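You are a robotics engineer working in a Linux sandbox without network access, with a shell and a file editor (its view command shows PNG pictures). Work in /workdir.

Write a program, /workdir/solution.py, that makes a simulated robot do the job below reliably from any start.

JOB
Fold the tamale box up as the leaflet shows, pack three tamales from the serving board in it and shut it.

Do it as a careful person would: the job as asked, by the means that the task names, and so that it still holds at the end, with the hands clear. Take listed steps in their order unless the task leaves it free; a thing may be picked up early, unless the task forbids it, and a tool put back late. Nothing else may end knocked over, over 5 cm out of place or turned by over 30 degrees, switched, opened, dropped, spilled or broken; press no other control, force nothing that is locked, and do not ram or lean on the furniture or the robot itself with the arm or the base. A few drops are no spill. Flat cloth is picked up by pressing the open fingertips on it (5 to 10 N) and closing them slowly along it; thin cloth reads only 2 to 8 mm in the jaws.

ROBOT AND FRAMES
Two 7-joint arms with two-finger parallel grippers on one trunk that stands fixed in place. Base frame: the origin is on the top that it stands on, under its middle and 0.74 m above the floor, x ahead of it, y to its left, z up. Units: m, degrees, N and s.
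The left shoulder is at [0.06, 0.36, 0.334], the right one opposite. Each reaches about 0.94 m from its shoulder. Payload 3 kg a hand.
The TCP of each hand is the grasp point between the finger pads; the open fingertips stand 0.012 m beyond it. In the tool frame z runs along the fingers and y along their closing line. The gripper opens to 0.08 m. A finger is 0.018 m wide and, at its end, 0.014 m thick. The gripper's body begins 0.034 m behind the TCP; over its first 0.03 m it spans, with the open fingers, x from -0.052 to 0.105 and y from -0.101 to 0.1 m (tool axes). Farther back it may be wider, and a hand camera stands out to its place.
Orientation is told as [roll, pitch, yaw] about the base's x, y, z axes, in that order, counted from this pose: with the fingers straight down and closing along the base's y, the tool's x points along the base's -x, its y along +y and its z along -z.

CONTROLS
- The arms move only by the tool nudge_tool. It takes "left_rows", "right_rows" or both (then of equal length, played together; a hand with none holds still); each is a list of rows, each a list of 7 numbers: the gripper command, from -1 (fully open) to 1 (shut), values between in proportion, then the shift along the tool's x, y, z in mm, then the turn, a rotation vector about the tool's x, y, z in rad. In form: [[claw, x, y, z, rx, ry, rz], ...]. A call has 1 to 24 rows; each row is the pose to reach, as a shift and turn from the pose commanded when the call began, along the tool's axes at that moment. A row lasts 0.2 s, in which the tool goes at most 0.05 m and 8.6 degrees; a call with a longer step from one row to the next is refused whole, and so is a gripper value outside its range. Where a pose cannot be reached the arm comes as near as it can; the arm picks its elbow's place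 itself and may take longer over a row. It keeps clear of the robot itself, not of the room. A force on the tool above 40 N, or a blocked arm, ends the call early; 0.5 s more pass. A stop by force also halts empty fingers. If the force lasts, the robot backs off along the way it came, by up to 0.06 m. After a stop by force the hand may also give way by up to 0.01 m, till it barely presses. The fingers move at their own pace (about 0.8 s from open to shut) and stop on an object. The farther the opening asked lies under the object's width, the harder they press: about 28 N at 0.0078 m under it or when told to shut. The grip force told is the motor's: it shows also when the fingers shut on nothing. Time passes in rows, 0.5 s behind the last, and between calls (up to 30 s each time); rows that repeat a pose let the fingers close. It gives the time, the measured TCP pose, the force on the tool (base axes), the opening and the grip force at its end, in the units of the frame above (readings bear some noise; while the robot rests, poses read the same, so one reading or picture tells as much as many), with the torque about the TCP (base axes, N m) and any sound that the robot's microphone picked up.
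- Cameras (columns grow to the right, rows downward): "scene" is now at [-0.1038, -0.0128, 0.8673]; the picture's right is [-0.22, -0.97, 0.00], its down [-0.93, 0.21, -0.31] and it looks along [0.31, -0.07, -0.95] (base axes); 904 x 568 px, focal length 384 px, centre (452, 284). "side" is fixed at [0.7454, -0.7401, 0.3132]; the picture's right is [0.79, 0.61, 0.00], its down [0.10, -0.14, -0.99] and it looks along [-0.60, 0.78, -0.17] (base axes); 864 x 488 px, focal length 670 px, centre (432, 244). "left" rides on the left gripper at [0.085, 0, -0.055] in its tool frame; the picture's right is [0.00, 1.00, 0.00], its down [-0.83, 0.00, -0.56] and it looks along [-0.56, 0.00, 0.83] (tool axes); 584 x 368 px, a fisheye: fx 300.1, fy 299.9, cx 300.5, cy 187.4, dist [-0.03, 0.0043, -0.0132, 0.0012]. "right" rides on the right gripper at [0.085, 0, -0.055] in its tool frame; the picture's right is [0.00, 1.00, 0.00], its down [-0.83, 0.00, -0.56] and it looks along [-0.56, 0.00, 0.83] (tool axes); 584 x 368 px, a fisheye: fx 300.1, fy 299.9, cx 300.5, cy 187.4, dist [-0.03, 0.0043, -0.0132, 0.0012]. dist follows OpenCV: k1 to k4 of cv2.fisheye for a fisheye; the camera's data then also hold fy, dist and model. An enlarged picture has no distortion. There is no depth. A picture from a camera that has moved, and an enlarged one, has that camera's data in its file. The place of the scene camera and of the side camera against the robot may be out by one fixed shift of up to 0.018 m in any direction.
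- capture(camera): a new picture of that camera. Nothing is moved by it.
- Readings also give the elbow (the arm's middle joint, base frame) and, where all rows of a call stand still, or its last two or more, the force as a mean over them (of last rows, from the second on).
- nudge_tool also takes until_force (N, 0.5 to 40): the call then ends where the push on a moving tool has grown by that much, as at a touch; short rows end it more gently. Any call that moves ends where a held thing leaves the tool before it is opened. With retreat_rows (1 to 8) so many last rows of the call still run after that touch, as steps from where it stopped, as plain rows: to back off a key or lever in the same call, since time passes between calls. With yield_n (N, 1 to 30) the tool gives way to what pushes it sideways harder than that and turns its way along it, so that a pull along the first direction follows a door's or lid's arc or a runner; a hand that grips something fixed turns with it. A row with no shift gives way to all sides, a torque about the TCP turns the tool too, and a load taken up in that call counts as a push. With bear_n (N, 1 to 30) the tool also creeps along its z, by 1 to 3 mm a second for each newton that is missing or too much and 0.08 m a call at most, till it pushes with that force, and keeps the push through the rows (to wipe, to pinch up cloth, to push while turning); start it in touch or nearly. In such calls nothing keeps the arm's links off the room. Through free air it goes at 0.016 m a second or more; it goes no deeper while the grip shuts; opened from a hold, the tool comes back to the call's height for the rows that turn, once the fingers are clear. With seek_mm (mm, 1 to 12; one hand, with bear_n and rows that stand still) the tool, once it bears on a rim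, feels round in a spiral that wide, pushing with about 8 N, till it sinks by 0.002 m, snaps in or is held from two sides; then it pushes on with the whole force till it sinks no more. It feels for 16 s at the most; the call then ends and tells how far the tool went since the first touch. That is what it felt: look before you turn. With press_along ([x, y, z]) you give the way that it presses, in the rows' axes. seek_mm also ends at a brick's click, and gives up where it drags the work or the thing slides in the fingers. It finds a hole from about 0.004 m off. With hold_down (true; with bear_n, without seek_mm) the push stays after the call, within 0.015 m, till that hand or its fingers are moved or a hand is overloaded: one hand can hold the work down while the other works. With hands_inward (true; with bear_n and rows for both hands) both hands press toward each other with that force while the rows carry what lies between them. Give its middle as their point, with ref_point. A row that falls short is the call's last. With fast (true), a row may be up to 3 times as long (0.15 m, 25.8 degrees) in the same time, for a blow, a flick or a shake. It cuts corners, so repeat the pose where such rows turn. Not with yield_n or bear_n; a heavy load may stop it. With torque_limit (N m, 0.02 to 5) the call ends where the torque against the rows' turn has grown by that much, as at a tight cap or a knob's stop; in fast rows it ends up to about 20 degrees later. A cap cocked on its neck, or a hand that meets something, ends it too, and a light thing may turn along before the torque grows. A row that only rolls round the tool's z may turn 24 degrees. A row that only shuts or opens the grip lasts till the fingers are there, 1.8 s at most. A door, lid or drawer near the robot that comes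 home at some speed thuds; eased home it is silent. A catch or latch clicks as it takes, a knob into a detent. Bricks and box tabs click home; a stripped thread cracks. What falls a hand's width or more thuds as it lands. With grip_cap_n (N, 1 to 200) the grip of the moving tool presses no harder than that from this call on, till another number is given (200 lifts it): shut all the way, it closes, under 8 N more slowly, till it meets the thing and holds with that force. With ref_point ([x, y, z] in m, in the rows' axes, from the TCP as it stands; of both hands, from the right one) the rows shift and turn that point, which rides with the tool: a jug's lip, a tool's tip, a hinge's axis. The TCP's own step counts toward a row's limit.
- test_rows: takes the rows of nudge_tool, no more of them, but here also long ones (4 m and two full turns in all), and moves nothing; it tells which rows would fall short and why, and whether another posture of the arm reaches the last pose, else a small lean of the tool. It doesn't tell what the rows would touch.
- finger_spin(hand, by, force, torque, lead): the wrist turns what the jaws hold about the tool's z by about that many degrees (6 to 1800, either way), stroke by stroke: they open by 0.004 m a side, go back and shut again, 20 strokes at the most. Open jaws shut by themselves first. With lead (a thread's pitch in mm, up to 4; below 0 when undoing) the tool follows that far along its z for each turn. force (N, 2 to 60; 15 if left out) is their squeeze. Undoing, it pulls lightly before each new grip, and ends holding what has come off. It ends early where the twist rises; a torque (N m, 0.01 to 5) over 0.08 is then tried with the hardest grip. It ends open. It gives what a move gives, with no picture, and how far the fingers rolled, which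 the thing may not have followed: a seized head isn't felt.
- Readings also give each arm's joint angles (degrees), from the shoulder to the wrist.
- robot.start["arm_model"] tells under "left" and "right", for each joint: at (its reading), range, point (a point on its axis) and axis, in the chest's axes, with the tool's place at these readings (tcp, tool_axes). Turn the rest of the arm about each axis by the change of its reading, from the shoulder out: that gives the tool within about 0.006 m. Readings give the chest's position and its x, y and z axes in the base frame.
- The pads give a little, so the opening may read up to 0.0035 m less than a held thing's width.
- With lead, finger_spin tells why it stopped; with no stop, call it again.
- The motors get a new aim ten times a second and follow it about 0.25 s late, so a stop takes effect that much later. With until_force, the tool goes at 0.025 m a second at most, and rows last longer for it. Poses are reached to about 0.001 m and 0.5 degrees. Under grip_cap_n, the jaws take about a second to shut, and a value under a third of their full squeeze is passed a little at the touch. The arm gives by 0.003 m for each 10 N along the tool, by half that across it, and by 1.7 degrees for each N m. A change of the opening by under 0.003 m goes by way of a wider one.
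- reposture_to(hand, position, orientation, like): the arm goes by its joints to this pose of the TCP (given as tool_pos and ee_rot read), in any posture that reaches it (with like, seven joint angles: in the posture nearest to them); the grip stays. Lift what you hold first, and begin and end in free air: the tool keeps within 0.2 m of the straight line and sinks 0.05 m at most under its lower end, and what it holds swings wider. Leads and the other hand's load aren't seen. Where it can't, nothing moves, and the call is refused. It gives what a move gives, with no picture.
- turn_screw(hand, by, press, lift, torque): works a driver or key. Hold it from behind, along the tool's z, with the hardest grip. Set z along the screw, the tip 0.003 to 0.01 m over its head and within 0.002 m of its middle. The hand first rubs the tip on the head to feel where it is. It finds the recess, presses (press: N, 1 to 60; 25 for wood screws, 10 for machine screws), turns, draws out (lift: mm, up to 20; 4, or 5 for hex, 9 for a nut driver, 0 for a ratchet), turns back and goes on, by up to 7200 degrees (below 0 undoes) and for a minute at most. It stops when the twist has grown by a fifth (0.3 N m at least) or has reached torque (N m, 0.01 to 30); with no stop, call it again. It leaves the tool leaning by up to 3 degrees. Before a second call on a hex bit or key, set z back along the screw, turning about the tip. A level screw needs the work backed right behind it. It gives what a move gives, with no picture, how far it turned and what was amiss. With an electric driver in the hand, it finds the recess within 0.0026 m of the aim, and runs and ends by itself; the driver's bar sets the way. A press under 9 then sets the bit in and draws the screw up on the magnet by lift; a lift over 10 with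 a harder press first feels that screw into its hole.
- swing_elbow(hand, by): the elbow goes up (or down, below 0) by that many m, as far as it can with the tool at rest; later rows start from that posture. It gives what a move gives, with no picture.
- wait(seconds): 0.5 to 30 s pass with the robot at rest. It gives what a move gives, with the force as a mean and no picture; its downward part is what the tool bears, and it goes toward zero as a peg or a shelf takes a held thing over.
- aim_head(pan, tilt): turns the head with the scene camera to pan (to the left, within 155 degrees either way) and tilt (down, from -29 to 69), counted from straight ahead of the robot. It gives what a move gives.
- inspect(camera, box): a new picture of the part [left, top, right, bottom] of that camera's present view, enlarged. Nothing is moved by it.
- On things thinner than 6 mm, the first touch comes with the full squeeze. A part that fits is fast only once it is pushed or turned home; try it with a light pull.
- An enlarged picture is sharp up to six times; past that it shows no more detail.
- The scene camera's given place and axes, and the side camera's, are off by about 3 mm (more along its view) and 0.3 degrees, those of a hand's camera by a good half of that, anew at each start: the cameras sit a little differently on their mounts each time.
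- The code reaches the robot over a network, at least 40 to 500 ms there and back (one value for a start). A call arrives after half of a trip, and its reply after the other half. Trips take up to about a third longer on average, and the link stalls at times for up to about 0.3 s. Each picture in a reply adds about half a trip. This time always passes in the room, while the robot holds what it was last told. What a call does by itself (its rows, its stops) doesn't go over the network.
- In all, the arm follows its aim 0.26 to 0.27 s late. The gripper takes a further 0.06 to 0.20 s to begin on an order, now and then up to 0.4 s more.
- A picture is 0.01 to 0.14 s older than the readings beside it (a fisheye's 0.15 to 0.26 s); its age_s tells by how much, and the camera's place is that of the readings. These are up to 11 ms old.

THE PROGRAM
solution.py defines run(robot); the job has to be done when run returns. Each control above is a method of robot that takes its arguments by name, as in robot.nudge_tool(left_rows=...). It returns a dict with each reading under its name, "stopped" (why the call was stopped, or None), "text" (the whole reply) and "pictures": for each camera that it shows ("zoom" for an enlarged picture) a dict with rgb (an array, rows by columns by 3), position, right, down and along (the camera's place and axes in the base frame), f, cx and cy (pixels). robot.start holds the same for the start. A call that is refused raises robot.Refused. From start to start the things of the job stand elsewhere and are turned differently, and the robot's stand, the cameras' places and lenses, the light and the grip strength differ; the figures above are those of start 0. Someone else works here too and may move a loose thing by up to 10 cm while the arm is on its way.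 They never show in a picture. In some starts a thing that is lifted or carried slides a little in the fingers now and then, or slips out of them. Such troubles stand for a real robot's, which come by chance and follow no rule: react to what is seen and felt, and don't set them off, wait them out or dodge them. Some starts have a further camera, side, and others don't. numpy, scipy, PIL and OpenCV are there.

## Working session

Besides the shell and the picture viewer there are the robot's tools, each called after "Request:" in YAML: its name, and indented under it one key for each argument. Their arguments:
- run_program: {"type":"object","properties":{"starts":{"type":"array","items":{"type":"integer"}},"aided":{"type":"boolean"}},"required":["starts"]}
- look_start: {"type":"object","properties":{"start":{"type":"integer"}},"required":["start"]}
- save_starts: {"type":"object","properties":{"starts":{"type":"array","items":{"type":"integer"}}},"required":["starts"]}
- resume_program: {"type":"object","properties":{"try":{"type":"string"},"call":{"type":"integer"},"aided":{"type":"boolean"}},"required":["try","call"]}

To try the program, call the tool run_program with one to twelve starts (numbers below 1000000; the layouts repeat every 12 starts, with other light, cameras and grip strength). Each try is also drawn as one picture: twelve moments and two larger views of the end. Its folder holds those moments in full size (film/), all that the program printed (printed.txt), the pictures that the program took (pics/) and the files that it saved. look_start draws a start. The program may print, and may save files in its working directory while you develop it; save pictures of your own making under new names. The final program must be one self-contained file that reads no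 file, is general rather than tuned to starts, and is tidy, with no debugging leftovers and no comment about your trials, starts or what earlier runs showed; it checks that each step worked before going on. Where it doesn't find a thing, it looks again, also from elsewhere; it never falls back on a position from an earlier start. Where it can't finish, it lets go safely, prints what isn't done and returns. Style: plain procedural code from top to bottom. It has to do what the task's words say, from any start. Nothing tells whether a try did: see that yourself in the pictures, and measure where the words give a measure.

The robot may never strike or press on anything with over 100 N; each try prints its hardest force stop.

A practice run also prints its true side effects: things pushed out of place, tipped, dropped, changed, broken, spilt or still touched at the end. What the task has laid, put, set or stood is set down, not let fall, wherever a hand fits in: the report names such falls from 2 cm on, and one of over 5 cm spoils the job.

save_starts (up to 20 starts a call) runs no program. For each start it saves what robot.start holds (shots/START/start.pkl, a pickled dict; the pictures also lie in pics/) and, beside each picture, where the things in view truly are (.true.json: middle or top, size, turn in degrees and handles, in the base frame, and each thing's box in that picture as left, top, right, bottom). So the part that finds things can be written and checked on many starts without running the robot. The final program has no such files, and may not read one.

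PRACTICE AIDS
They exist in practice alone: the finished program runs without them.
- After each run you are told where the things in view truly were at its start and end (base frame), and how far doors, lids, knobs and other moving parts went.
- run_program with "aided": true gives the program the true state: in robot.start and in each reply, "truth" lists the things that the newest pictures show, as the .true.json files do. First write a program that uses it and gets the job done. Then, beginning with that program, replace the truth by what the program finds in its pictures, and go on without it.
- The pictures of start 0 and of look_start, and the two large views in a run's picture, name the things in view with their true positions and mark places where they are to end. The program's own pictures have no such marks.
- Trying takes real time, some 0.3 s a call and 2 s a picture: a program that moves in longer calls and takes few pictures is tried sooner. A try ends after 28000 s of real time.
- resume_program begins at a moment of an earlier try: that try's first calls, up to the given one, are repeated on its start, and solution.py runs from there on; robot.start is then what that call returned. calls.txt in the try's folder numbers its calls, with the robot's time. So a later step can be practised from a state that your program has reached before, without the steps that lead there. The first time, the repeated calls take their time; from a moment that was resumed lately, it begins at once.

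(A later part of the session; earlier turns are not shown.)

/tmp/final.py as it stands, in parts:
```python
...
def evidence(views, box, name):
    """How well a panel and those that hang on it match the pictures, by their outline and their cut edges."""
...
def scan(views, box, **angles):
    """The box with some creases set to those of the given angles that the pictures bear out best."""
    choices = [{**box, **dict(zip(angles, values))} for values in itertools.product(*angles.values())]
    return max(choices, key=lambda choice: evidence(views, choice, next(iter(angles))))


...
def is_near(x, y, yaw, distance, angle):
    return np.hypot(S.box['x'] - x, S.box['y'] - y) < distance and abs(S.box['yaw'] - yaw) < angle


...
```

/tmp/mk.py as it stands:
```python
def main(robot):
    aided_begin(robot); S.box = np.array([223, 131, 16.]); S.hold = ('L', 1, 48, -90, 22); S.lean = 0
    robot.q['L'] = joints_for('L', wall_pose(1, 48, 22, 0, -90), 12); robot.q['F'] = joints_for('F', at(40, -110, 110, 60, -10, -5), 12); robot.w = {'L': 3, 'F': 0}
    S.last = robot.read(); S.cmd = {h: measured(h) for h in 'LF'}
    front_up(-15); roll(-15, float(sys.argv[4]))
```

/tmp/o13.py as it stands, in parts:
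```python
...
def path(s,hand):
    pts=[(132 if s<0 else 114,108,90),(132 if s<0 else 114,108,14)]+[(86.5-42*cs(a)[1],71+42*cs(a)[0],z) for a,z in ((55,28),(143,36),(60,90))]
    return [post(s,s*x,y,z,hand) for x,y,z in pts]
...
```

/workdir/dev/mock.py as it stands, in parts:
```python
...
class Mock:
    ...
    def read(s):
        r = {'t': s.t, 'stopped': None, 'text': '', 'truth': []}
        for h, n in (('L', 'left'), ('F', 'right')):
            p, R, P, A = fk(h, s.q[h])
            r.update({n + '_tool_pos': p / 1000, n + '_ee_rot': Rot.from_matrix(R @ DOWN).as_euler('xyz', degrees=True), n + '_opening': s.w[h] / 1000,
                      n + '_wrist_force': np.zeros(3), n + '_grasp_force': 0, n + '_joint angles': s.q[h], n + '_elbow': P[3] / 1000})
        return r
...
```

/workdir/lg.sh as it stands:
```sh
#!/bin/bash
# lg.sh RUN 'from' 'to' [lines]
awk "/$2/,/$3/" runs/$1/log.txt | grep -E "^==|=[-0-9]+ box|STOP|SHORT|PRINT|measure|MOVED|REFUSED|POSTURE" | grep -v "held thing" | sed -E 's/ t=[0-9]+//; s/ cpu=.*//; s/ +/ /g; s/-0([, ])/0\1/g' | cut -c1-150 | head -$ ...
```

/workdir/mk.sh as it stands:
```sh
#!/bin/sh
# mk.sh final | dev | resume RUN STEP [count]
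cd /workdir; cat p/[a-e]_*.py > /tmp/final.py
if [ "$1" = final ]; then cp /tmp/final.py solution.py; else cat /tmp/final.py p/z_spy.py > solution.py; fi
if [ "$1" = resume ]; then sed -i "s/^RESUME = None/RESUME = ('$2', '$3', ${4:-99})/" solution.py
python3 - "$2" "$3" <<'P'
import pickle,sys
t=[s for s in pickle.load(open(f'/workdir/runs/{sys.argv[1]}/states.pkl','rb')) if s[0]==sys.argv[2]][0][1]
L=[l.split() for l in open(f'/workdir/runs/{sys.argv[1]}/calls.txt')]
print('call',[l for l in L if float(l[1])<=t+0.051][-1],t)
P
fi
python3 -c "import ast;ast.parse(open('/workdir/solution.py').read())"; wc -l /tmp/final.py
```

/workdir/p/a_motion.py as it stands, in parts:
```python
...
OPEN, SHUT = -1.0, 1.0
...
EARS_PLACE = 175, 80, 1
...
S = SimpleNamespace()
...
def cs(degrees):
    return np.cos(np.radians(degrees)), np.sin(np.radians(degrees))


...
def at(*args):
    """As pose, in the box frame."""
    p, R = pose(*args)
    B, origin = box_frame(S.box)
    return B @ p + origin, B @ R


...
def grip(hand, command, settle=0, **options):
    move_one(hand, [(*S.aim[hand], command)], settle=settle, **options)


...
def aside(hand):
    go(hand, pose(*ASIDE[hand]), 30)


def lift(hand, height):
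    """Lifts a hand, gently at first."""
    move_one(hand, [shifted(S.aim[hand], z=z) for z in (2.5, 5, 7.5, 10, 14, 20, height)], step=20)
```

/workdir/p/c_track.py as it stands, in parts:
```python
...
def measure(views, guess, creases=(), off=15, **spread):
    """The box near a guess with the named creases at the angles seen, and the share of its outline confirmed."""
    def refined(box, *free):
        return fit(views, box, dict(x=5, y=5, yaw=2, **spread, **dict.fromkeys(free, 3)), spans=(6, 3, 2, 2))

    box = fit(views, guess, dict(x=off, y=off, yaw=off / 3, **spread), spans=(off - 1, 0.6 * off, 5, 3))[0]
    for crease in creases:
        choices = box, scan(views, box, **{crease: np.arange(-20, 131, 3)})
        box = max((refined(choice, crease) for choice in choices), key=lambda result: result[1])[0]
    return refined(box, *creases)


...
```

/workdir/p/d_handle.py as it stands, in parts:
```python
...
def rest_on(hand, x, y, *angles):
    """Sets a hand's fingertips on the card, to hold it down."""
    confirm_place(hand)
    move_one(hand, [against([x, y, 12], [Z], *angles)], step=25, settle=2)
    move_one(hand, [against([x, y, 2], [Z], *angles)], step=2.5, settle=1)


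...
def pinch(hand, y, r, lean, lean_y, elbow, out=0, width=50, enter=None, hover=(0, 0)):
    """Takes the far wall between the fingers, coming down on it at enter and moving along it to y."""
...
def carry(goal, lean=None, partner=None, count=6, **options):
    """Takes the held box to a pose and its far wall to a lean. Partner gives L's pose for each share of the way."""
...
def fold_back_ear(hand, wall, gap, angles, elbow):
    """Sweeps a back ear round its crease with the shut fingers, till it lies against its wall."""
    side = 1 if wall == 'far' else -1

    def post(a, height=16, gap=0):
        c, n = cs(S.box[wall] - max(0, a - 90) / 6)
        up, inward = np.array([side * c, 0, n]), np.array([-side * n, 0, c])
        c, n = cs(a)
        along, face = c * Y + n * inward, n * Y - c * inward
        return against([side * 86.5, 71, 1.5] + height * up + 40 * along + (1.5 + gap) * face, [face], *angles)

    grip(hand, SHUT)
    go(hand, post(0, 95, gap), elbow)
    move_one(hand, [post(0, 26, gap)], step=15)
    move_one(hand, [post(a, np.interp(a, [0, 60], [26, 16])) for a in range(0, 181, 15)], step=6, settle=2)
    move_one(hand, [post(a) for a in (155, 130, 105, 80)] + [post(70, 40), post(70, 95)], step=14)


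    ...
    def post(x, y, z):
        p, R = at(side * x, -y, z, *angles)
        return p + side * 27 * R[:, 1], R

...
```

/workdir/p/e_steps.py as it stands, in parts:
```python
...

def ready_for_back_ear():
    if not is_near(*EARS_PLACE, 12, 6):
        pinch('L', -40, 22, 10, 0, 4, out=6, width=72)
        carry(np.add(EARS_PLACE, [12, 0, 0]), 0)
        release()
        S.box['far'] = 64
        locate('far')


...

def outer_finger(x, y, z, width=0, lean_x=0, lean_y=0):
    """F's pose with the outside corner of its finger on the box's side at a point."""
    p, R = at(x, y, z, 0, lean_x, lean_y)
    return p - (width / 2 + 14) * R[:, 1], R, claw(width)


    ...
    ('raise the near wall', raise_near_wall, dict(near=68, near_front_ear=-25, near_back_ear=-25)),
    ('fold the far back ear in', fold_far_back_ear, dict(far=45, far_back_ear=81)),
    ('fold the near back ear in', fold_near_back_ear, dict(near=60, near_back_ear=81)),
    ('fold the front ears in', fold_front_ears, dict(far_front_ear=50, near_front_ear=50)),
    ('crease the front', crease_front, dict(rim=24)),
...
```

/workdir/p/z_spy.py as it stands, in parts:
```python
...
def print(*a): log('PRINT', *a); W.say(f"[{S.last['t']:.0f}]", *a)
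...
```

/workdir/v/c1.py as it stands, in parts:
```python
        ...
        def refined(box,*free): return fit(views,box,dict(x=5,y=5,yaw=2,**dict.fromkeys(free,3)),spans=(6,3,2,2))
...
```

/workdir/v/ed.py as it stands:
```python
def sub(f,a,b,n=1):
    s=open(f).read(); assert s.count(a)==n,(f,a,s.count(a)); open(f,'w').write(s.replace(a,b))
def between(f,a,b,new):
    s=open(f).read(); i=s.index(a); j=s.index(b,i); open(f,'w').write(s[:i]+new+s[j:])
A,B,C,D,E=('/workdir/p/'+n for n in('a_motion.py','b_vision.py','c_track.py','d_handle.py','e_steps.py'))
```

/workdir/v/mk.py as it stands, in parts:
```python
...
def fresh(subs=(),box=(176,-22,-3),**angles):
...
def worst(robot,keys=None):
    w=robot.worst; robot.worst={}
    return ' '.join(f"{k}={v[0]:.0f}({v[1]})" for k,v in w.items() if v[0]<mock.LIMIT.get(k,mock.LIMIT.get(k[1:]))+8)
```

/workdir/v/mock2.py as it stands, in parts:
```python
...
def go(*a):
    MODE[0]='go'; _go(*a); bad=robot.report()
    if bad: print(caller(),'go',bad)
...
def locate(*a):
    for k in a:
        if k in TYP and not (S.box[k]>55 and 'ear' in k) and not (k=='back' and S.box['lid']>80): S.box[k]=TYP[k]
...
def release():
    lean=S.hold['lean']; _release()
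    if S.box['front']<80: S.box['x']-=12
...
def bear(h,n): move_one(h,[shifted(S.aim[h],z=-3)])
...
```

View /tmp/m.png

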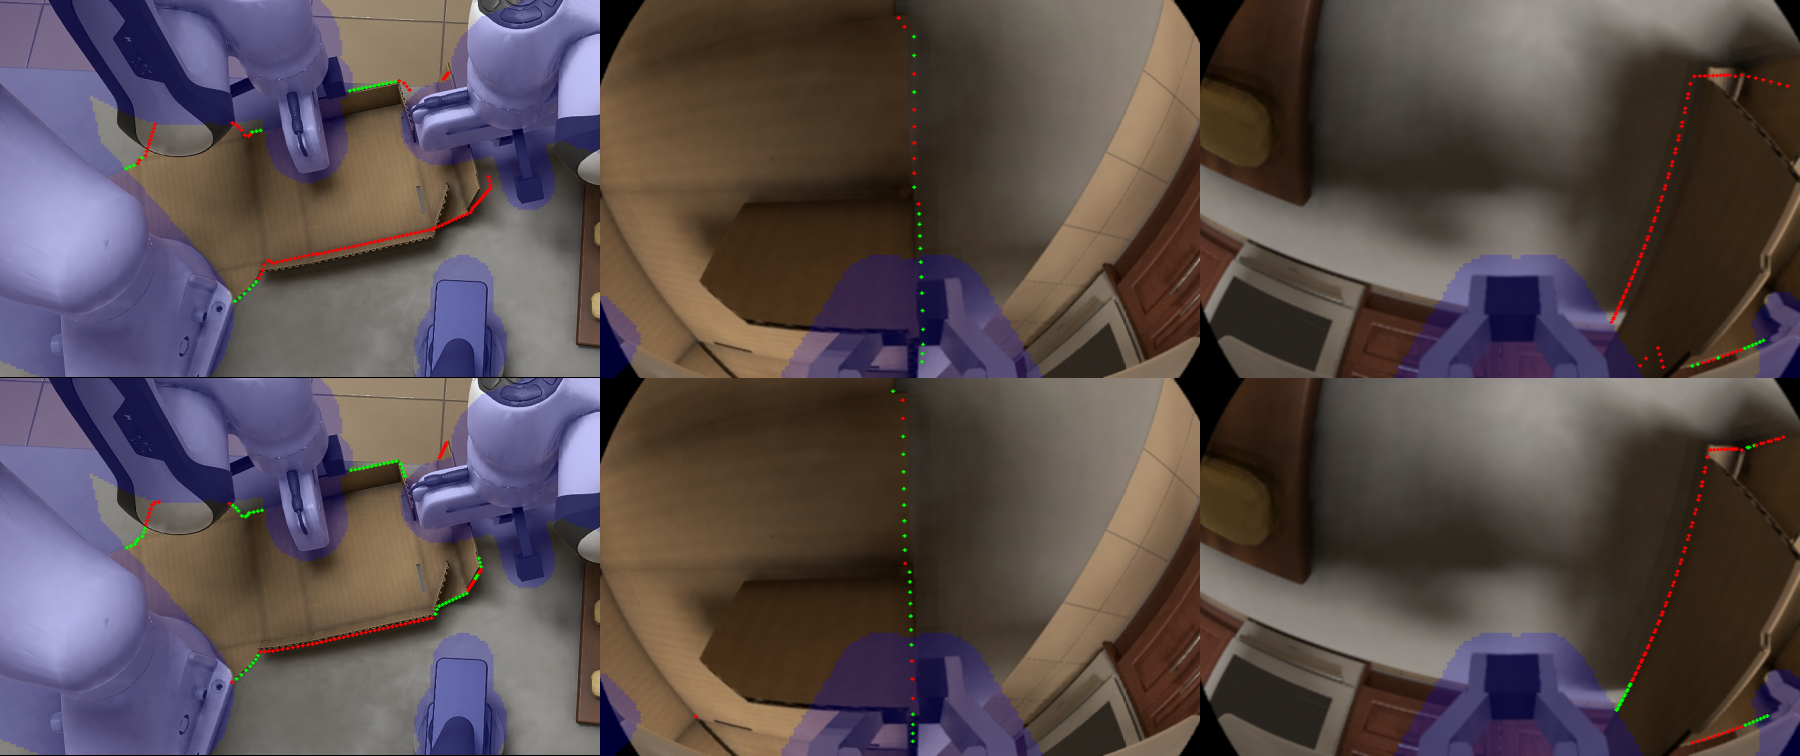

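```bash
cd /workdir; export OMP_NUM_THREADS=1; cat v/o1.py | head -50; sed -n 1,200p dev/mock.py | cut -c1-200 | head -120
```

```text
"""search hand angles for the back ears on the table"""
import sys,time; sys.path.insert(0,'/workdir/v')
from mk import *
import kin
from scipy.optimize import minimize
g,robot=fresh(box=(200,80,0)); S=g['S']; cs=g['cs']; X,Y,Z=np.eye(3)
LIM=dict(mock.LIMIT,card=3)
def sweep(side,wall,angles):
    def post(a,gap=0,h=16):
        c,n=cs(wall-14*max(0,a-90)/80); up,inward=np.array([side*c,0,n]),np.array([-side*n,0,c])
        c,n=cs(a); along,face=c*Y+n*inward,n*Y-c*inward
        return g['against'](np.array([side*86.5,71,1.5])+h*up+40*along+(1.5+gap)*face,[face],*angles)
    g0=8 if side>0 else 20
    return [post(0,g0,95),post(0,g0,55),post(0,g0,26),post(40,0,20),post(65),post(90),post(130),post(175)]
def score(folder,side,v,verbose=False):
    holder='L' if folder=='F' else 'F'
    g['place'](v[:3]); S.box.update(far=64,near=80,far_front_ear=68,near_front_ear=64,far_back_ear=0,near_back_ear=90 if side>0 else -18)
    path=sweep(side,64 if side>0 else 80,v[3:6]); hp=g['against']([v[7],v[8],2],[Z],*v[9:12])
    q={folder:g['joints_for'](folder,path[0],v[6])}; up=g['shifted'](hp,z=80); q[holder]=g['joints_for'](holder,up,v[12])
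    w={'L':0,'F':0}; worst={}
    marks=g['placed'](g['frames'](S.box)); marks=marks[(marks[:,2]>30)]
    def note(qq,hands):
        for k,val in mock.clear(qq,w,360,hands).items():
            if k not in worst or val[0]<worst[k][0]: worst[k]=val
        for h in hands:
            b=mock.parts(h,qq[h])['hand']; b=b if h==holder else b[:20]
            d=(np.linalg.norm(b[:,None,:3]-marks[None],axis=2)-b[:,None,3]).min()
            if d<worst.get(h+'card',(999,))[0]: worst[h+'card']=(d,'')
    note({holder:q[holder],folder:robot.q[folder]},holder)
    q[holder]=kin.ik(holder,hp,q[holder])
    if q[holder] is None: return 1e3
    for i,p in enumerate(path):
        q[folder]=kin.ik(folder,p,q[folder])
        if q[folder] is None: return 1e3
        note(q,'LF' if i==0 else folder)
    m={k:(val[0]-LIM.get(k,LIM.get(k[1:])))*(2 if 'lim' in k else 1) for k,val in worst.items()}
    if verbose: print(' '.join(f'{k}={val[0]:.0f}({val[1]})' for k,val in worst.items() if m[k]<20),{h:np.round(q[h]).astype(int).tolist() for h in q})
    return sum(np.exp(-min(x,60)/8) if x>-16 else np.exp(2)*(1+(-16-x)/8) for x in m.values())
def search(f,v0,sig,lo,hi,n=22,pop=30,seed=0):
    r=np.random.default_rng(seed); v=np.array(v0,float); sig=np.array(sig,float); best=(f(v),v)
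    for it in range(n):
        P=np.clip(v+sig*r.standard_normal((pop,len(v))),lo,hi); s=np.array([f(p) for p in P]); i=np.argsort(s)[:pop//4]
        if s[i[0]]<best[0]: best=(s[i[0]],P[i[0]])
        sig=0.75*sig+0.25*np.sqrt(((P[i]-v)**2).mean(0)); v=P[i].mean(0)
    return best
if __name__=='__main__':
    which=sys.argv[1]; t=time.time()
    if which=='far':
        lo=[170,72,-8,-90,10,-15,0,-60,-150,-60,-20,-20,0]; hi=[215,135,12,60,35,15,60,50,0,90,20,15,60]
        for v0 in ([200,80,0,0,26,0,30,-40,-30,15,0,0,25],[200,80,0,-30,26,0,30,0,-130,15,0,0,25]):
"""kinematic stand-in: python3 dev/mock.py eN [foot] ; prints clearances per tagged move (canonical frame, m=+1)"""
import sys; sys.path.insert(0, '/workdir/dev')
from kin import *
HAND = np.array([[0, y, -57, 23] for y in np.linspace(-77, 77, 9)] + [[0, y, -82, 28] for y in np.linspace(-72, 72, 7)] + [[-36, 0, -60, 17], [90, 0, -62, 16], [65, 0, -72, 9], [40, 0, -82, 12], [-30,
def parts(h, q, w=0):
    p, R, P, A = fk(h, q); out = {}
    def cap(n, a, b, r): out[n] = np.array([np.r_[x, r] for x in np.linspace(a, b, max(2, int(np.linalg.norm(b - a) / 22)))])
    u = (P[2] - P[1]) / np.linalg.norm(P[2] - P[1]); f = A[4] * np.sign(A[4] @ (P[4] - P[3])); side = -A[5] if h == 'L' else A[5]
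    cap('col', P[0] - [0, 0, 300], P[0], 62); cap('l2', P[1] - 60 * A[1], P[1] + 60 * A[1], 60); cap('l3', P[1], P[2] - 70 * u, 60)
    cap('elb', P[3] - 55 * A[3], P[3] + 55 * A[3], 58); cap('fore', P[4] - 310 * f, P[4] - 210 * f, 58)
    cap('strip', P[4] - 200 * f + 70 * side, P[4] - 60 * f + 80 * side, 28); cap('wrist', P[4] + 70 * side, P[4] - 10 * side, 50)
    z = R[:, 2]; cap('l7', p - 260 * z, p - 140 * z, 44)
    H = np.vstack([HAND[:-1], [[0, s * (w / 2 + 7), zz, 9] for s in (1, -1) for zz in (3, -12, -26)]])
    out['hand'] = np.c_[H[:, :3] @ R.T + p, H[:, 3]]
    return out
def flat(d, keys=None):
    keys = keys or list(d); return np.vstack([d[k] for k in keys]), sum(([k] * len(d[k]) for k in keys), [])
def near(a, b):
    D = np.linalg.norm(a[0][:, None, :3] - b[0][None, :, :3], axis=2) - a[0][:, None, 3] - b[0][None, :, 3]
    i, j = np.unravel_index(D.argmin(), D.shape); return D[i, j], a[1][i] + '/' + b[1][j]
POLES = (np.vstack([np.c_[np.linspace([0, 0, 0], [-104, s * 20, 867], 45), np.full(45, 13)] for s in (1, -1)] + [[[0, 0, z, 37] for z in (10, 35, 60, 85)]]), [''] * 94)
TRAY = {'box': None}
RIM = np.array([[x, -72, 50, 4] for x in np.linspace(-87, 87, 16)] + [[s * 86.5, y, 52, 2] for s in (1, -1) for y in np.linspace(-70, 72, 14)], float)
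def clear(q, w, foot, hands='LF'):
    d = {h: parts(h, q[h], w[h]) for h in 'LF'}; a = {h: flat(d[h]) for h in 'LF'}
    out = {'arms': near(a['L'], a['F'])}
    for h in hands:
        out[h + 'pole'] = near(a[h], POLES)
        out[h + 'self'] = near(flat(d[h], ['strip', 'wrist', 'l7', 'hand']), flat(d[h], ['col', 'l2', 'l3']))
        b = a[h][0]; zc = np.clip((b[:, 2] + 0.5 * (b[:, 0] - foot)) / 1.25, 0, 265)
        e = np.linalg.norm(b[:, :3] - np.c_[foot + 0.5 * zc, np.clip(b[:, 1], -40, 420), zc], axis=1) * np.where((b[:, 0] > foot + 0.5 * b[:, 2]) & (b[:, 2] < 265) & (b[:, 1] > -40), -1, 1) - b[:, 3]
        out[h + 'leaf'] = (e.min(), a[h][1][e.argmin()])
        if TRAY['box'] is not None:
            bx = TRAY['box'](); c_, s_ = np.cos(np.radians(bx[2])), np.sin(np.radians(bx[2])); rim = RIM.copy(); rim[:, :2] = RIM[:, :2] @ [[c_, s_], [-s_, c_]] + bx[:2]
            body = d[h]['hand'][:20]; out[h + 'tray'] = near((body, ['body'] * 16 + ['black', 'cam', 'arm', 'arm']), (rim, [''] * len(rim)))
        out[h + 'table'] = ((d[h]['hand'][:20, 2] - d[h]['hand'][:20, 3]).min(), '')
        m = np.minimum(q[h] - LO, HI - q[h]); out[h + 'lim'] = (m.min(), f'j{m.argmin() + 1}')
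    return out
LIMIT = {'arms': 25, 'pole': 24, 'self': 53, 'leaf': 12, 'lim': 6, 'tray': 3, 'table': 8}
class Mock:
    class Refused(Exception): pass
    def __init__(s, foot=350):
        s.q = {'L': np.array([25.11, 8.71, 4.27, 111.68, -0.74, 59.64, 29.68]), 'F': np.array([1.94, -18.21, 4.53, 147.43, 1.82, 50.75, 5.11])}
        s.w = {'L': 80, 'F': 80}; s.t = 0; s.foot = foot; s.worst = {}; s.start = s.read()
    def read(s):
        r = {'t': s.t, 'stopped': None, 'text': '', 'truth': []}
        for h, n in (('L', 'left'), ('F', 'right')):
            p, R, P, A = fk(h, s.q[h])
            r.update({n + '_tool_pos': p / 1000, n + '_ee_rot': Rot.from_matrix(R @ DOWN).as_euler('xyz', degrees=True), n + '_opening': s.w[h] / 1000,
                      n + '_wrist_force': np.zeros(3), n + '_grasp_force': 0, n + '_joint angles': s.q[h], n + '_elbow': P[3] / 1000})
        return r
    def note(s, hands):
        for k, v in clear(s.q, s.w, s.foot, hands).items():
            if k not in s.worst or v[0] < s.worst[k][0]: s.worst[k] = v
    def nudge_tool(s, left_rows=None, right_rows=None, **kw):
        rows = {h: r for h, r in (('L', left_rows), ('F', right_rows)) if r}; base = {h: fk(h, s.q[h])[:2] for h in rows}; last = None
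        for i in range(len(next(iter(rows.values())))):
            for h in rows:
                r = rows[h][i]; p, R = base[h]; goal = (p + R @ r[1:4], R @ Rot.from_rotvec(r[4:]).as_matrix()); cur = fk(h, s.q[h])[:2]
                n = 1 + int(np.linalg.norm(goal[0] - cur[0]) / 15)
                for t in np.linspace(0, 1, n + 1)[1:]:
                    q = ik(h, between(cur, goal, t), s.q[h])
                    if q is None: s.worst[h + 'lim'] = (-99, 'ik')
                    else: s.q[h] = q
                s.w[h] = (1 - r[0]) * 40
            s.t += 0.2
            qq = np.r_[s.q['L'], s.q['F']]
            if last is None or np.abs(qq - last).max() > 1.5: s.note(list(rows)); last = qq
        s.note(list(rows)); s.t += 0.9
        return s.read()
    def wait(s, seconds): s.t += seconds + 0.5; return s.read()
    def capture(s, camera): return s.read()
    def swing_elbow(s, hand, by):
        h = 'L' if hand == 'left' else 'F'; goal = fk(h, s.q[h])[:2]; z = lambda q: fk(h, q)[2][3][2]; want = z(s.q[h]) + 1000 * by
        prev = None; extra = {}
        for k in range(150):
            v = np.linalg.svd(jac(h, s.q[h])[2])[2][-1]; v = v * (np.sign(v[6] - v[4]) * -np.sign(by) if prev is None else np.sign(v @ prev)); prev = v
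            q = ik(h, goal, s.q[h] + 3 * v)
            if (z(s.q[h]) - want) * np.sign(by) > -5: break
            if by > 0 and z(q) < z(s.q[h]) + 0.15 * (abs(v[0]) < 0.6): extra = {'out of reach': 1}; break
            s.q[h] = q
            if k % 3 == 0: s.note([h])
        s.t += 1.3; return {**s.read(), **extra}
    def reposture_to(s, hand, position, orientation, like):
        h = 'L' if hand == 'left' else 'F'; goal = (1000 * np.array(position), Rot.from_euler('xyz', orientation, degrees=True).as_matrix() @ DOWN)
        q1 = ik(h, goal, like); q0 = s.q[h]
        a = fk(h, q0)[0]; dev = np.zeros(3)
        for t in np.linspace(0, 1, 20):
            s.q[h] = q0 + t * (q1 - q0); s.note([h]); d = fk(h, s.q[h])[0] - a - t * (goal[0] - a); dev = max(dev, d, key=np.linalg.norm)
        if np.linalg.norm(dev) > 40: print('   wander', np.round(dev))
        s.t += 4; return s.read()
    def report(s):
        bad = [f"{k}={v[0]:.0f}({v[1]})" for k, v in s.worst.items() if v[0] < LIMIT.get(k, LIMIT.get(k[1:]))]
        s.worst = {}; return ' '.join(bad)
if __name__ == '__main__':
    exec(open('/workdir/dev/base.py').read()); exec(open('/workdir/dev/ops.py').read()); exec(open(f'/workdir/dev/{sys.argv[1]}.py').read())
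    def show(tag, hands):
        bad = S.robot.report()
        if bad or (tag and len(sys.argv) > 3): print(f"{tag:8s} t={S.last['t']:.0f}", *[f"{h}{np.round(measured(h)[0]).astype(int).tolist()} q{np.round(S.robot.q[h]).astype(int).tolist()}".replace(', 
    def aided_begin(robot): begin(robot, 1); S.box = np.array([139, 133, 6.0]); S.mock = True; S.foot = robot.foot
    def locate(): pass
    def posture(h): pass
    def snap(*a): pass
    real_slide = slide
    def slide(goal, *a): real_slide(goal, *a); S.box = S.box + (goal - S.box) / 1.1
    main(Mock(float(sys.argv[2]) if len(sys.argv) > 2 else 350))
```

```bash
cd /workdir; ./lg.sh 094_start122 '== fold the far back' '== fold the front ears' 60 | cut -c1-200
```

```text
== fold the far back ear in.9
 measure #30 SL share=0.88 err [-0.5 -0.2 -0.4] 
pinch:962 L=84,-41,23 f=0,0,0 w=2.6 | F=99 box=211,132,9
ready_for_back_ear:1190 L=87,-39,23 f=0,0,0 w=2.6 | F=90 box=187,79,1
release:1008 L=96,-40,23 f=0,0,0 w=59.5 | F=65 box=181,80,0
 measure #31 S share=1.00 err [-1.1 -0.0 -0.3] F=66(65)
 measure #33 SF share=0.87 err [-1.0 0.1 -0.2] 
fold_back_ear:1065 L=88,33,21 f=0,5,5 w=0.2 | F=34 Fbe=172 box=181,80,0
fold_back_ear:1066 L=99,102,100 f=0,-1,0 w=0.2 | F=51 Fbe=91 box=181,80,0
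 measure #34 S share=0.96 err [-1.3 -0.2 -0.3] F=52(51) Fbe=92(91)
== fold the near back ear in.6
 measure #36 SL share=0.88 err [-1.2 -0.3 -0.4] 
fold_near_back_ear:1219 go L | MOVED serving board [1.0 4.0 0.0] box=235,62,13
 measure #37 S share=0.91 err [-1.2 -0.2 -0.4] N=80(79) Nbe=91(3)
== fold the front ears in.4
```

```bash
cd /workdir; export OMP_NUM_THREADS=1; cat > /tmp/e.py <<'P'
exec(open('v/ed.py').read())
sub(C,'''        choices = box, scan(views, box, **{crease: np.arange(-20, 131, 3)})
        box = max((refined(choice, crease) for choice in choices), key=lambda result: result[1])[0]
''','''        found = [refined(choice, crease) for choice in (box, scan(views, box, **{crease: np.arange(-20, 131, 3)}))]
        kept, scanned = (share + evidence(views, choice, crease) / 200 for choice, share in found)
        box = found[int(scanned > kept + 0.01)][0]
''')
between(E,'def ready_for_back_ear','def outer_finger','''def take_for_back_ears():
    if not S.hold:
        pinch('L', -32, 22, np.interp(S.box['x'], [180, 210], [2, 10]), 6, 60, out=6, width=72)


def fold_near_back_ear():
    take_for_back_ears()
    carry((174, 97, 3), -8)
    go('F', at(-20, -40, 140, 80, 5, -5), 40)
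    fold_back_ear('F', 'near', 26, (95, -15, 3), 50)
    go('F', at(-20, -40, 140, 80, 5, -5), 40)
    aside('F')


def fold_far_back_ear():
    if S.hold or not is_near(*EARS_PLACE, 12, 6):
        take_for_back_ears()
        carry(np.add(EARS_PLACE, [8, 0, 0]), 0)
        release()
        S.box['far'] = 64
        locate('far')
    grip('F', OPEN)
    go('F', at(0, -90, 90, 35), 33)
    rest_on('F', 0, -90, 35)
    bear('F', 15)
    fold_back_ear('L', 'far', 10, (6, 28, -1), 29)
    aside('L')
    lift('F', 90)
    aside('F')


''')
sub(E,'''    ('fold the far back ear in', fold_far_back_ear, dict(far=45, far_back_ear=81)),
    ('fold the near back ear in', fold_near_back_ear, dict(near=60, near_back_ear=81)),
''','''    ('fold the near back ear in', fold_near_back_ear, dict(near=60, near_back_ear=78)),
    ('fold the far back ear in', fold_far_back_ear, dict(far=45, far_back_ear=78)),
''')
sub(D,"c, n = cs(S.box[wall] - max(0, a - 90) / 6)","c, n = cs(S.box[wall] - max(0, a - 90) / 8)")
sub(D,"for a in range(0, 181, 15)], step=6, settle=2)","for a in range(0, 171, 17)], step=6, settle=2)")
P
python3 /tmp/e.py; ./mk.sh dev; python3 v/mock2.py 2>&1 | sed -n 1,60p | cut -c1-200
```

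```text
1623 /tmp/final.py
push_leaflet:797 Flim=5(j7)
push_leaflet:798 Fleaf=6(hand) Flim=6(j7)
   wander [-17.  18. -43.]
== raise the far wall 76
rest_on:867 Fpole=23(hand/)
rest_on:868 Fpole=23(hand/)
bear:53 Fpole=24(hand/)
raise_panel:935 Lself=46(strip/l2)
raise_far_wall:1155 go Lself=46(strip/l2)
raise_far_wall:1156 Fpole=23(hand/)
   wander [51. 27.  2.]
== crease the far wall 149
   wander [  5.  -2. -76.]
== raise the near wall 175
   wander [53. 41. 18.]
rest_on:867 Lself=43(strip/l2)
rest_on:868 Lcard=2(move8)
bear:53 Lcard=-1(move8)
raise_panel:925 arms=24(hand/hand)
raise_panel:928 arms=-2(hand/hand)
raise_panel:935 arms=3(hand/hand) Flim=5(j7)
raise_near_wall:1183 Lcard=5(move8)
raise_near_wall:1184 Lself=48(strip/l2)
== fold the near back ear in 247
   wander [34. 27. 13.]
pinch:958 go Lself=46(strip/l2)
pinch:960 Lself=42(strip/l2)
   wander [49. 16. 12.]
fold_near_back_ear:1196 go arms=4(l7/hand)
fold_back_ear:1063 arms=4(l7/hand)
fold_back_ear:1064 go arms=-1(l7/hand)
fold_near_back_ear:1198 go arms=-5(l7/hand)
   wander [49. 16. 12.]
fold_near_back_ear:1199 go arms=4(l7/hand)
== fold the far back ear in 294
   wander [52. 25. 27.]
== fold the front ears in 344
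   wander [-35. -15. -69.]
   wander [ 41.   6. -12.]
fold_front_ear:1082 Fcard=5(move4)
fold_front_ear:1082 Fpole=22(hand/)
== crease the front 411
== raise the front 437
raise_front:1287 arms=20(hand/hand)
raise_front:1288 arms=18(hand/hand)
== roll the front over 454
roll_front:1301 Flim=1(j7)
roll_front:1301 Flim=2(j7)
roll_front:1301 Flim=-3(j7) Fcard=1(move1)
roll_front:1301 Flim=-1(j7) Fcard=-4(move0)
roll_front:1301 Fcard=-5(move0)
roll_front:1301 Fcard=-7(move0)
roll_front:1301 Fcard=-7(move0)
roll_front:1307 Fcard=-7(move0)
roll_front:1309 Fcard=-5(move1)
roll_front:1312 Fcard=-5(move1)
roll_front:1315 Fcard=-11(move9)
roll_front:1316 Fcard=-9(move9)
   wander [ -4.  -2. -60.]
   wander [ -9. -10. -40.]
```

```bash
cd /workdir; export OMP_NUM_THREADS=1; cat > /tmp/s1.py <<'P'
import sys; sys.path.insert(0,'/workdir/v')
from mk import *
def trial(subs):
    g,robot=fresh(subs,box=(213,134,10),far=64,near=80,near_front_ear=-18,near_back_ear=-18); S=g['S']
    _move,_go=g['move'],g['go']
    def tag():
        f=sys._getframe(2)
        while f.f_code.co_name in ('move_one','grip','move','go','aside','lift','carry'): f=f.f_back
        return f'{f.f_code.co_name}:{f.f_lineno}'
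    def move(**k):
        _move(**k); w=worst(robot)
        if w: print('  ',tag(),w)
    def go(*a):
        _go(*a); w=worst(robot)
        if w: print('  ',tag(),'go',w)
    g['move'],g['go']=move,go
    g['fold_near_back_ear'](); print({h:np.round(robot.q[h]).astype(int).tolist() for h in 'LF'})
W="at(-20, -40, 140, 80, 5, -5), 40"
for subs in ([(W,"at(-50, -70, 130, 90, -8, -5), 45"),("post(70, 95)","post(50, 78)"),("post(0, 95, gap)","post(0, 80, gap)")],
             [(W,"at(-50, -70, 130, 90, -8, -5), 45"),("post(70, 95)","post(50, 78)"),("post(0, 95, gap)","post(0, 80, gap)"),("carry((174, 97, 3), -8)","carry((174, 97, 3), -14)"),("6, 60, out=6","6, 45, out=6")]):
    print(subs[3:]); trial(subs)
P
python3 /tmp/s1.py
```

```text
[]
   pinch:958 go Lself=42(strip/l2) Llim=13(j4)
   pinch:960 Lself=39(strip/l2) Llim=12(j4)
   fold_near_back_ear:1196 go arms=27(hand/hand) Fpole=29(hand/) Flim=12(j4)
   fold_back_ear:1063 Fpole=29(hand/)
   fold_back_ear:1064 go Fpole=29(hand/)
   fold_back_ear:1066 arms=31(hand/hand)
   fold_back_ear:1067 arms=29(l2/l7)
   fold_near_back_ear:1198 go arms=13(wrist/hand) Fpole=29(hand/)
   fold_near_back_ear:1199 go Fpole=29(hand/) Flim=12(j4)
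{'L': [-45, 71, 69, 153, -93, 55, 16], 'F': [-109, 37, 127, 162, -28, 58, 15]}
[('carry((174, 97, 3), -8)', 'carry((174, 97, 3), -14)'), ('6, 60, out=6', '6, 45, out=6')]
   pinch:958 go Lself=42(strip/l2) Llim=13(j4)
   pinch:960 Lself=39(strip/l2) Llim=12(j4)
   fold_near_back_ear:1195 Lleaf=15(hand)
   fold_near_back_ear:1196 go arms=33(hand/hand) Fpole=29(hand/) Flim=12(j4)
   fold_back_ear:1063 Fpole=29(hand/)
   fold_back_ear:1064 go Fpole=29(hand/)
   fold_back_ear:1066 arms=30(l2/l7)
   fold_back_ear:1067 arms=25(l2/l7)
   fold_near_back_ear:1198 go arms=22(wrist/hand) Fpole=29(hand/)
   fold_near_back_ear:1199 go Fpole=29(hand/) Flim=12(j4)
{'L': [-41, 61, 66, 152, -80, 44, 9], 'F': [-109, 37, 127, 162, -28, 58, 15]}
```

```bash
cd /workdir; export OMP_NUM_THREADS=1; python3 - <<'P'
s=open('/tmp/s1.py').read()
s=s[:s.index('W="at')]+'''
W="at(-20, -40, 140, 80, 5, -5), 40"
base=[(W,"at(-50, -70, 130, 90, -8, -5), 45"),("post(70, 95)","post(40, 78)"),("post(0, 95, gap)","post(0, 80, gap)"),("    go('F', at(-50, -70, 130, 90, -8, -5), 45)\\n    aside('F')","    move(F=[at(-50, -70, 130, 90, -8, -5)])\\n    aside('F')")]
for y,ly,el,lean,pl in ((-40,2,55,-10,(174,97,3)),(-40,4,55,-10,(178,95,3)),(-36,2,55,-12,(176,95,3)),(-40,0,55,-12,(176,95,3))):
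    print(y,ly,el,lean,pl); trial(base+[("pinch('L', -32, 22, np.interp(S.box['x'], [180, 210], [2, 10]), 6, 60",f"pinch('L', {y}, 22, np.interp(S.box['x'], [180, 210], [2, 10]), {ly}, {el}"),("carry((174, 97, 3), -8)",f"carry({pl}, {lean})")])
'''
open('/tmp/s1.py','w').write(s)
P
python3 /tmp/s1.py
```

```text
-40 2 55 -10 (174, 97, 3)
   pinch:958 go Lself=59(strip/l2)
   pinch:960 Lself=52(strip/l2) Lleaf=19(hand)
   pinch:962 Lleaf=20(hand)
   fold_near_back_ear:1196 go arms=18(hand/hand) Fpole=29(hand/) Flim=12(j4)
   fold_back_ear:1063 Fpole=29(hand/)
   fold_back_ear:1064 go Fpole=29(hand/)
   fold_back_ear:1066 arms=29(wrist/wrist)
   fold_back_ear:1067 arms=26(l2/l7)
   fold_near_back_ear:1198 arms=27(hand/hand) Fpole=29(hand/)
   fold_near_back_ear:1199 go arms=29(l7/hand) Fpole=29(hand/) Flim=12(j4)
{'L': [-40, 68, 70, 150, -85, 56, 15], 'F': [-109, 37, 127, 162, -28, 58, 15]}
-40 4 55 -10 (178, 95, 3)
   pinch:958 go Lself=53(strip/l2)
   pinch:960 Lself=48(strip/l2) Lleaf=19(hand)
   fold_near_back_ear:1195 Lleaf=18(hand)
   fold_near_back_ear:1196 go arms=21(hand/hand) Flim=12(j4)
   fold_back_ear:1064 go Fpole=30(wrist/)
   fold_back_ear:1066 arms=30(l2/l7)
   fold_back_ear:1067 arms=26(l2/l7)
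   fold_near_back_ear:1198 arms=27(hand/hand)
   fold_near_back_ear:1199 go Flim=12(j4)
{'L': [-41, 68, 69, 150, -87, 54, 15], 'F': [-109, 37, 127, 162, -28, 58, 15]}
-36 2 55 -12 (176, 95, 3)
   pinch:958 go Lself=55(strip/l2)
   pinch:960 Lself=49(strip/l2) Lleaf=19(hand)
   fold_near_back_ear:1195 Lleaf=16(hand)
   fold_near_back_ear:1196 go arms=22(hand/hand) Fpole=31(hand/) Flim=12(j4)
   fold_back_ear:1063 Fpole=31(hand/)
   fold_back_ear:1064 go Fpole=29(wrist/)
   fold_back_ear:1066 arms=31(l2/l7)
   fold_back_ear:1067 arms=28(l2/l7)
   fold_near_back_ear:1198 arms=27(hand/hand) Fpole=31(hand/)
   fold_near_back_ear:1199 go Fpole=31(hand/) Flim=12(j4)
{'L': [-41, 68, 69, 150, -83, 56, 12], 'F': [-109, 37, 127, 162, -28, 58, 15]}
-40 0 55 -12 (176, 95, 3)
   pinch:960 Lself=57(strip/l2) Lleaf=18(hand)
   pinch:962 Lleaf=19(hand)
   fold_near_back_ear:1195 Lleaf=16(hand)
   fold_near_back_ear:1196 go arms=16(hand/hand) Fpole=31(hand/) Flim=12(j4)
   fold_back_ear:1063 Fpole=31(hand/)
   fold_back_ear:1064 go Fpole=29(wrist/)
   fold_back_ear:1066 arms=29(l2/l7)
   fold_back_ear:1067 arms=26(l2/l7)
   fold_near_back_ear:1198 arms=27(hand/hand) Fpole=31(hand/)
   fold_near_back_ear:1199 go arms=29(l7/hand) Fpole=31(hand/) Flim=12(j4)
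{'L': [-39, 69, 70, 148, -82, 58, 13], 'F': [-109, 37, 127, 162, -28, 58, 15]}
```

```bash
cd /workdir; export OMP_NUM_THREADS=1; cat > /tmp/e.py <<'P'
exec(open('v/ed.py').read())
sub(E,"pinch('L', -32, 22, np.interp(S.box['x'], [180, 210], [2, 10]), 6, 60","pinch('L', -38, 22, np.interp(S.box['x'], [180, 210], [2, 10]), 3, 55")
sub(E,'''    carry((174, 97, 3), -8)
    go('F', at(-20, -40, 140, 80, 5, -5), 40)
    fold_back_ear('F', 'near', 26, (95, -15, 3), 50)
    go('F', at(-20, -40, 140, 80, 5, -5), 40)
''','''    carry((176, 96, 3), -10)
    halfway = at(-50, -95, 130, 90, -8, -5)
    go('F', halfway, 45)
    fold_back_ear('F', 'near', 26, (95, -15, 3), 50)
    move(F=[halfway])
''')
sub(D,"post(0, 95, gap)","post(0, 85, gap)")
sub(D,"[post(70, 40), post(70, 95)]","[post(65, 40), post(40, 82)]")
P
python3 /tmp/e.py; ./mk.sh dev; python3 v/mock2.py 2>&1 | sed -n '/near back ear/,/front ears/p;/raise the back/,/pack/p' | cut -c1-200
```

```text
1624 /tmp/final.py
== fold the near back ear in 247
pinch:960 Lself=52(strip/l2)
   wander [42. 16.  6.]
fold_near_back_ear:1197 go Fself=51(strip/l2)
fold_back_ear:1063 Fself=51(strip/l2)
fold_back_ear:1064 go Fself=51(strip/l2)
fold_near_back_ear:1199 Fpole=22(hand/) Fself=51(strip/l2)
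   wander [42. 16.  7.]
fold_near_back_ear:1200 go Fself=51(strip/l2)
== fold the far back ear in 292
   wander [48. 19. 28.]
== fold the front ears in 342
== raise the back wall 505
   wander [47.  0. 20.]
   wander [68.  4. -9.]
raise_back:1364 arms=19(hand/wrist)
== fold the flap 555
== fold the near wing 579
set_down:1002 Fself=45(strip/l2)
set_down:1003 Fself=49(strip/l2)
fold_near_wing:1398 go arms=18(wrist/hand)
raise_panel:928 arms=18(hand/hand)
raise_panel:931 arms=17(hand/hand)
raise_panel:935 arms=20(hand/hand)
== fold the far wing 687
bear:53 Fcard=4(move5)
raise_panel:928 arms=12(hand/l7)
raise_panel:931 arms=10(hand/hand)
raise_panel:935 arms=14(hand/l7)
== pack three tamales 762
```

```bash
cd /workdir; sed -i 's/halfway = at(-50, -95, 130/halfway = at(-40, -80, 130/' p/e_steps.py; ./mk.sh dev
```

```text
1624 /tmp/final.py
```

Request:
run_program:
  starts: [106,122]
  aided: true

```text
start 106: the program ran to its end; ended at 454 s after 232 calls; force stops 0; side effects: none; picture: runs/095_start106/film.png
truly, at the start (base frame, m): tamale box middle [0.199, 0.117, 0.002], turned 9.0 degrees; tamale middle [0.072, -0.195, 0.022], turned 5.0 degrees; tamale box inside top [0.198, 0.118, 0.003], turned 9.0 degrees; tamale middle [0.154, -0.195, 0.022], turned 0.0 degrees; tamale middle [0.236, -0.195, 0.022], turned -5.0 degrees; tamale box right front ear middle [0.326, 0.035, 0.002], turned to -0.0 degrees (shut 90.0, open 0.0); tamale box right side middle [0.311, 0.134, 0.002], turned to -0.0 degrees (shut 90.0, open 0.0); tamale box right back ear middle [0.295, 0.233, 0.002], turned to 0.0 degrees (shut 90.0, open 0.0)
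truly, at the end (base frame, m): tamale box middle [0.203, 0.128, 0.002], turned 8.0 degrees; tamale middle [0.072, -0.195, 0.022], turned 5.0 degrees; tamale box inside top [0.203, 0.129, 0.003], turned 8.0 degrees; tamale middle [0.154, -0.195, 0.022], turned 0.0 degrees; tamale middle [0.236, -0.195, 0.022], turned -5.0 degrees; tamale box right side middle [0.3, 0.141, 0.026], turned to 64.6 degrees (shut 90.0, open 0.0); tamale box right back ear middle [0.287, 0.24, 0.026], turned to 0.0 degrees (shut 90.0, open 0.0); serving board middle [0.154, -0.195, 0.006], turned 90.0 degrees; tamale box right front ear middle [0.314, 0.042, 0.025], turned to 0.0 degrees (shut 90.0, open 0.0); tamale box inner wall middle [0.225, -0.031, 0.002], turned to -0.0 degrees (shut 90.0, open 0.0); tamale box back wall middle [0.19, 0.228, 0.002], turned to -0.0 degrees (shut 90.0, open 0.0); tamale box right lid wing middle [0.277, 0.339, 0.002], turned to 0.1 degrees (shut 90.0, open 0.0); tamale box wall top middle [0.221, -0.002, 0.002], turned to -0.0 degrees (shut 90.0, open 0.0); tamale box front wall middle [0.217, 0.028, 0.002], turned to 0.3 degrees (shut 90.0, open 0.0); tamale box left side middle [0.112, 0.115, 0.028], turned to 78.6 degrees (shut 90.0, open 0.0); tamale box left back ear middle [0.1, 0.215, 0.028], turned to 2.3 degrees (shut 90.0, open 0.0)
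truly, parts that move: tamale box right front ear turns from 90 (shut) to 0 (open) degrees: -0 at the start, -0 to -0 on the way, 0 at the end; tamale box right side turns from 90 (shut) to 0 (open) degrees: -0 at the start, -0 to 115 on the way, 64.6 at the end; tamale box right back ear turns from 90 (shut) to 0 (open) degrees: 0 at the start, 0 to 0.1 on the way, 0 at the end; tamale box right lid wing turns from 90 (shut) to 0 (open) degrees: 0 at the start, 0 to 0.1 on the way, 0.1 at the end; tamale box inner wall turns from 90 (shut) to 0 (open) degrees: -0 at the start, -0 to -0 on the way, -0 at the end; tamale box wall top turns from 90 (shut) to 0 (open) degrees: -0 at the start, -0 to -0 on the way, -0 at the end; tamale box front wall turns from 90 (shut) to 0 (open) degrees: -0 at the start, -0 to 0.4 on the way, 0.3 at the end; tamale box left front ear turns from 90 (shut) to 0 (open) degrees: -0 at the start, -33.3 to 0.1 on the way, -13.6 at the end
[208] Trying to fold the near back ear in: a pose is out of reach.
[211] While letting go: a pose is out of reach.
[251] Trying to fold the near back ear in: a pose is out of reach.
[297] Trying to fold the near back ear in: a pose is out of reach.
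[300] While letting go: a pose is out of reach.
[302] While letting go: a pose is out of reach.
[348] Trying to fold the near back ear in: a pose is out of reach.
[394] Trying to fold the near back ear in: a pose is out of reach.
[434] Trying to fold the near back ear in: a pose is out of reach.
[453] Stopped: six attempts failed. Not done: fold the near back ear in, fold the far back ear in, fold the front ears in, crease the front, raise the front, roll the front over, raise the back wall, fold the flap, fold the near wing, fold the far wing, pack three tamales, shut the box.

start 122: the program ran to its end; ended at 487 s after 258 calls; force stops 1, the hardest at 40 N; side effects: none; picture: runs/095_start122/film.png
truly, at the start (base frame, m): tamale box middle [0.138, -0.144, 0.002], turned 171.0 degrees; tamale middle [0.178, 0.195, 0.022], turned -175.0 degrees; tamale box inside top [0.137, -0.145, 0.003], turned 171.0 degrees; tamale middle [0.014, 0.195, 0.022], turned 175.0 degrees; tamale middle [0.096, 0.195, 0.022], turned -180.0 degrees; box leaflet middle [0.411, -0.19, 0.133], turned -90.0 degrees; tamale box left front ear middle [0.265, -0.063, 0.002], turned to -0.0 degrees (shut 90.0, open 0.0); tamale box left side middle [0.249, -0.161, 0.002], turned to -0.0 degrees (shut 90.0, open 0.0); tamale box inner wall middle [0.163, 0.014, 0.002], turned to -0.0 degrees (shut 90.0, open 0.0); tamale box wall top middle [0.158, -0.015, 0.002], turned to -0.0 degrees (shut 90.0, open 0.0); tamale box front wall middle [0.153, -0.044, 0.002], turned to -0.0 degrees (shut 90.0, open 0.0); door lever middle [0.722, 0.612, 0.281], turned to -0.0 degrees (shut 0.0, open 40.0); tamale box left back ear middle [0.234, -0.26, 0.002], turned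 to 0.0 degrees (shut 90.0, open 0.0)
truly, at the end (base frame, m): tamale box middle [0.207, -0.123, 0.002], turned 172.0 degrees; tamale middle [0.178, 0.195, 0.022], turned -175.0 degrees; tamale box inside top [0.207, -0.124, 0.003], turned 172.0 degrees; tamale middle [0.014, 0.195, 0.022], turned 175.0 degrees; tamale middle [0.096, 0.195, 0.022], turned -180.0 degrees; box leaflet middle [0.477, -0.203, 0.133], turned -94.0 degrees; tamale box left side middle [0.304, -0.136, 0.026], turned to 65.6 degrees (shut 90.0, open 0.0); tamale box left back ear middle [0.29, -0.235, 0.026], turned to 0.0 degrees (shut 90.0, open 0.0); tamale box inner wall middle [0.23, 0.036, 0.003], turned to 0.0 degrees (shut 90.0, open 0.0); tamale box left front ear middle [0.318, -0.037, 0.026], turned to 0.0 degrees (shut 90.0, open 0.0); serving board middle [0.096, 0.195, 0.006], turned -90.0 degrees; tamale box back wall middle [0.193, -0.222, 0.002], turned to -0.0 degrees (shut 90.0, open 0.0); tamale box left lid wing middle [0.281, -0.334, 0.002], turned to 1.3 degrees (shut 90.0, open 0.0); tamale box wall top middle [0.225, 0.007, 0.002], turned to 0.2 degrees (shut 90.0, open 0.0); tamale box right back ear middle [0.123, -0.204, 0.032], turned to 41.5 degrees (shut 90.0, open 0.0); tamale box front wall middle [0.221, -0.023, 0.002], turned to 0.8 degrees (shut 90.0, open 0.0)
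truly, parts that move: tamale box left front ear turns from 90 (shut) to 0 (open) degrees: -0 at the start, -0 to -0 on the way, 0 at the end; tamale box left side turns from 90 (shut) to 0 (open) degrees: -0 at the start, -0 to 115 on the way, 65.6 at the end; tamale box inner wall turns from 90 (shut) to 0 (open) degrees: -0 at the start, -0 to -0 on the way, 0 at the end; tamale box wall top turns from 90 (shut) to 0 (open) degrees: -0 at the start, -0 to 0.3 on the way, 0.2 at the end; tamale box front wall turns from 90 (shut) to 0 (open) degrees: -0 at the start, -0 to 1.1 on the way, 0.8 at the end; door lever turns from 0 (shut) to 40 (open) degrees: -0 at the start, -0 to -0 on the way, -0 at the end; tamale box left back ear turns from 90 (shut) to 0 (open) degrees: 0 at the start, 0 to 0.1 on the way, 0 at the end; tamale box left lid wing turns from 90 (shut) to 0 (open) degrees: 0 at the start, 0 to 1.4 on the way, 1.3 at the end
[264] Trying to fold the near back ear in: a pose is out of reach.
[314] Trying to fold the near back ear in: a pose is out of reach.
[316] While letting go: a pose is out of reach.
[318] While letting go: a pose is out of reach.
[359] Trying to fold the near back ear in: a pose is out of reach.
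[360] While letting go: a pose is out of reach.
[363] While letting go: a pose is out of reach.
[404] Trying to fold the near back ear in: a pose is out of reach.
[406] While letting go: a pose is out of reach.
[450] Trying to fold the near back ear in: a pose is out of reach.
[452] While letting go: a pose is out of reach.
[454] While letting go: a pose is out of reach.
[455] While letting go: a pose is out of reach.
[469] Trying to fold the near back ear in: a pose is out of reach.
[487] Stopped: six attempts failed. Not done: fold the near back ear in, fold the far back ear in, fold the front ears in, crease the front, raise the front, roll the front over, raise the back wall, fold the flap, fold the near wing, fold the far wing, pack three tamales, shut the box.
```

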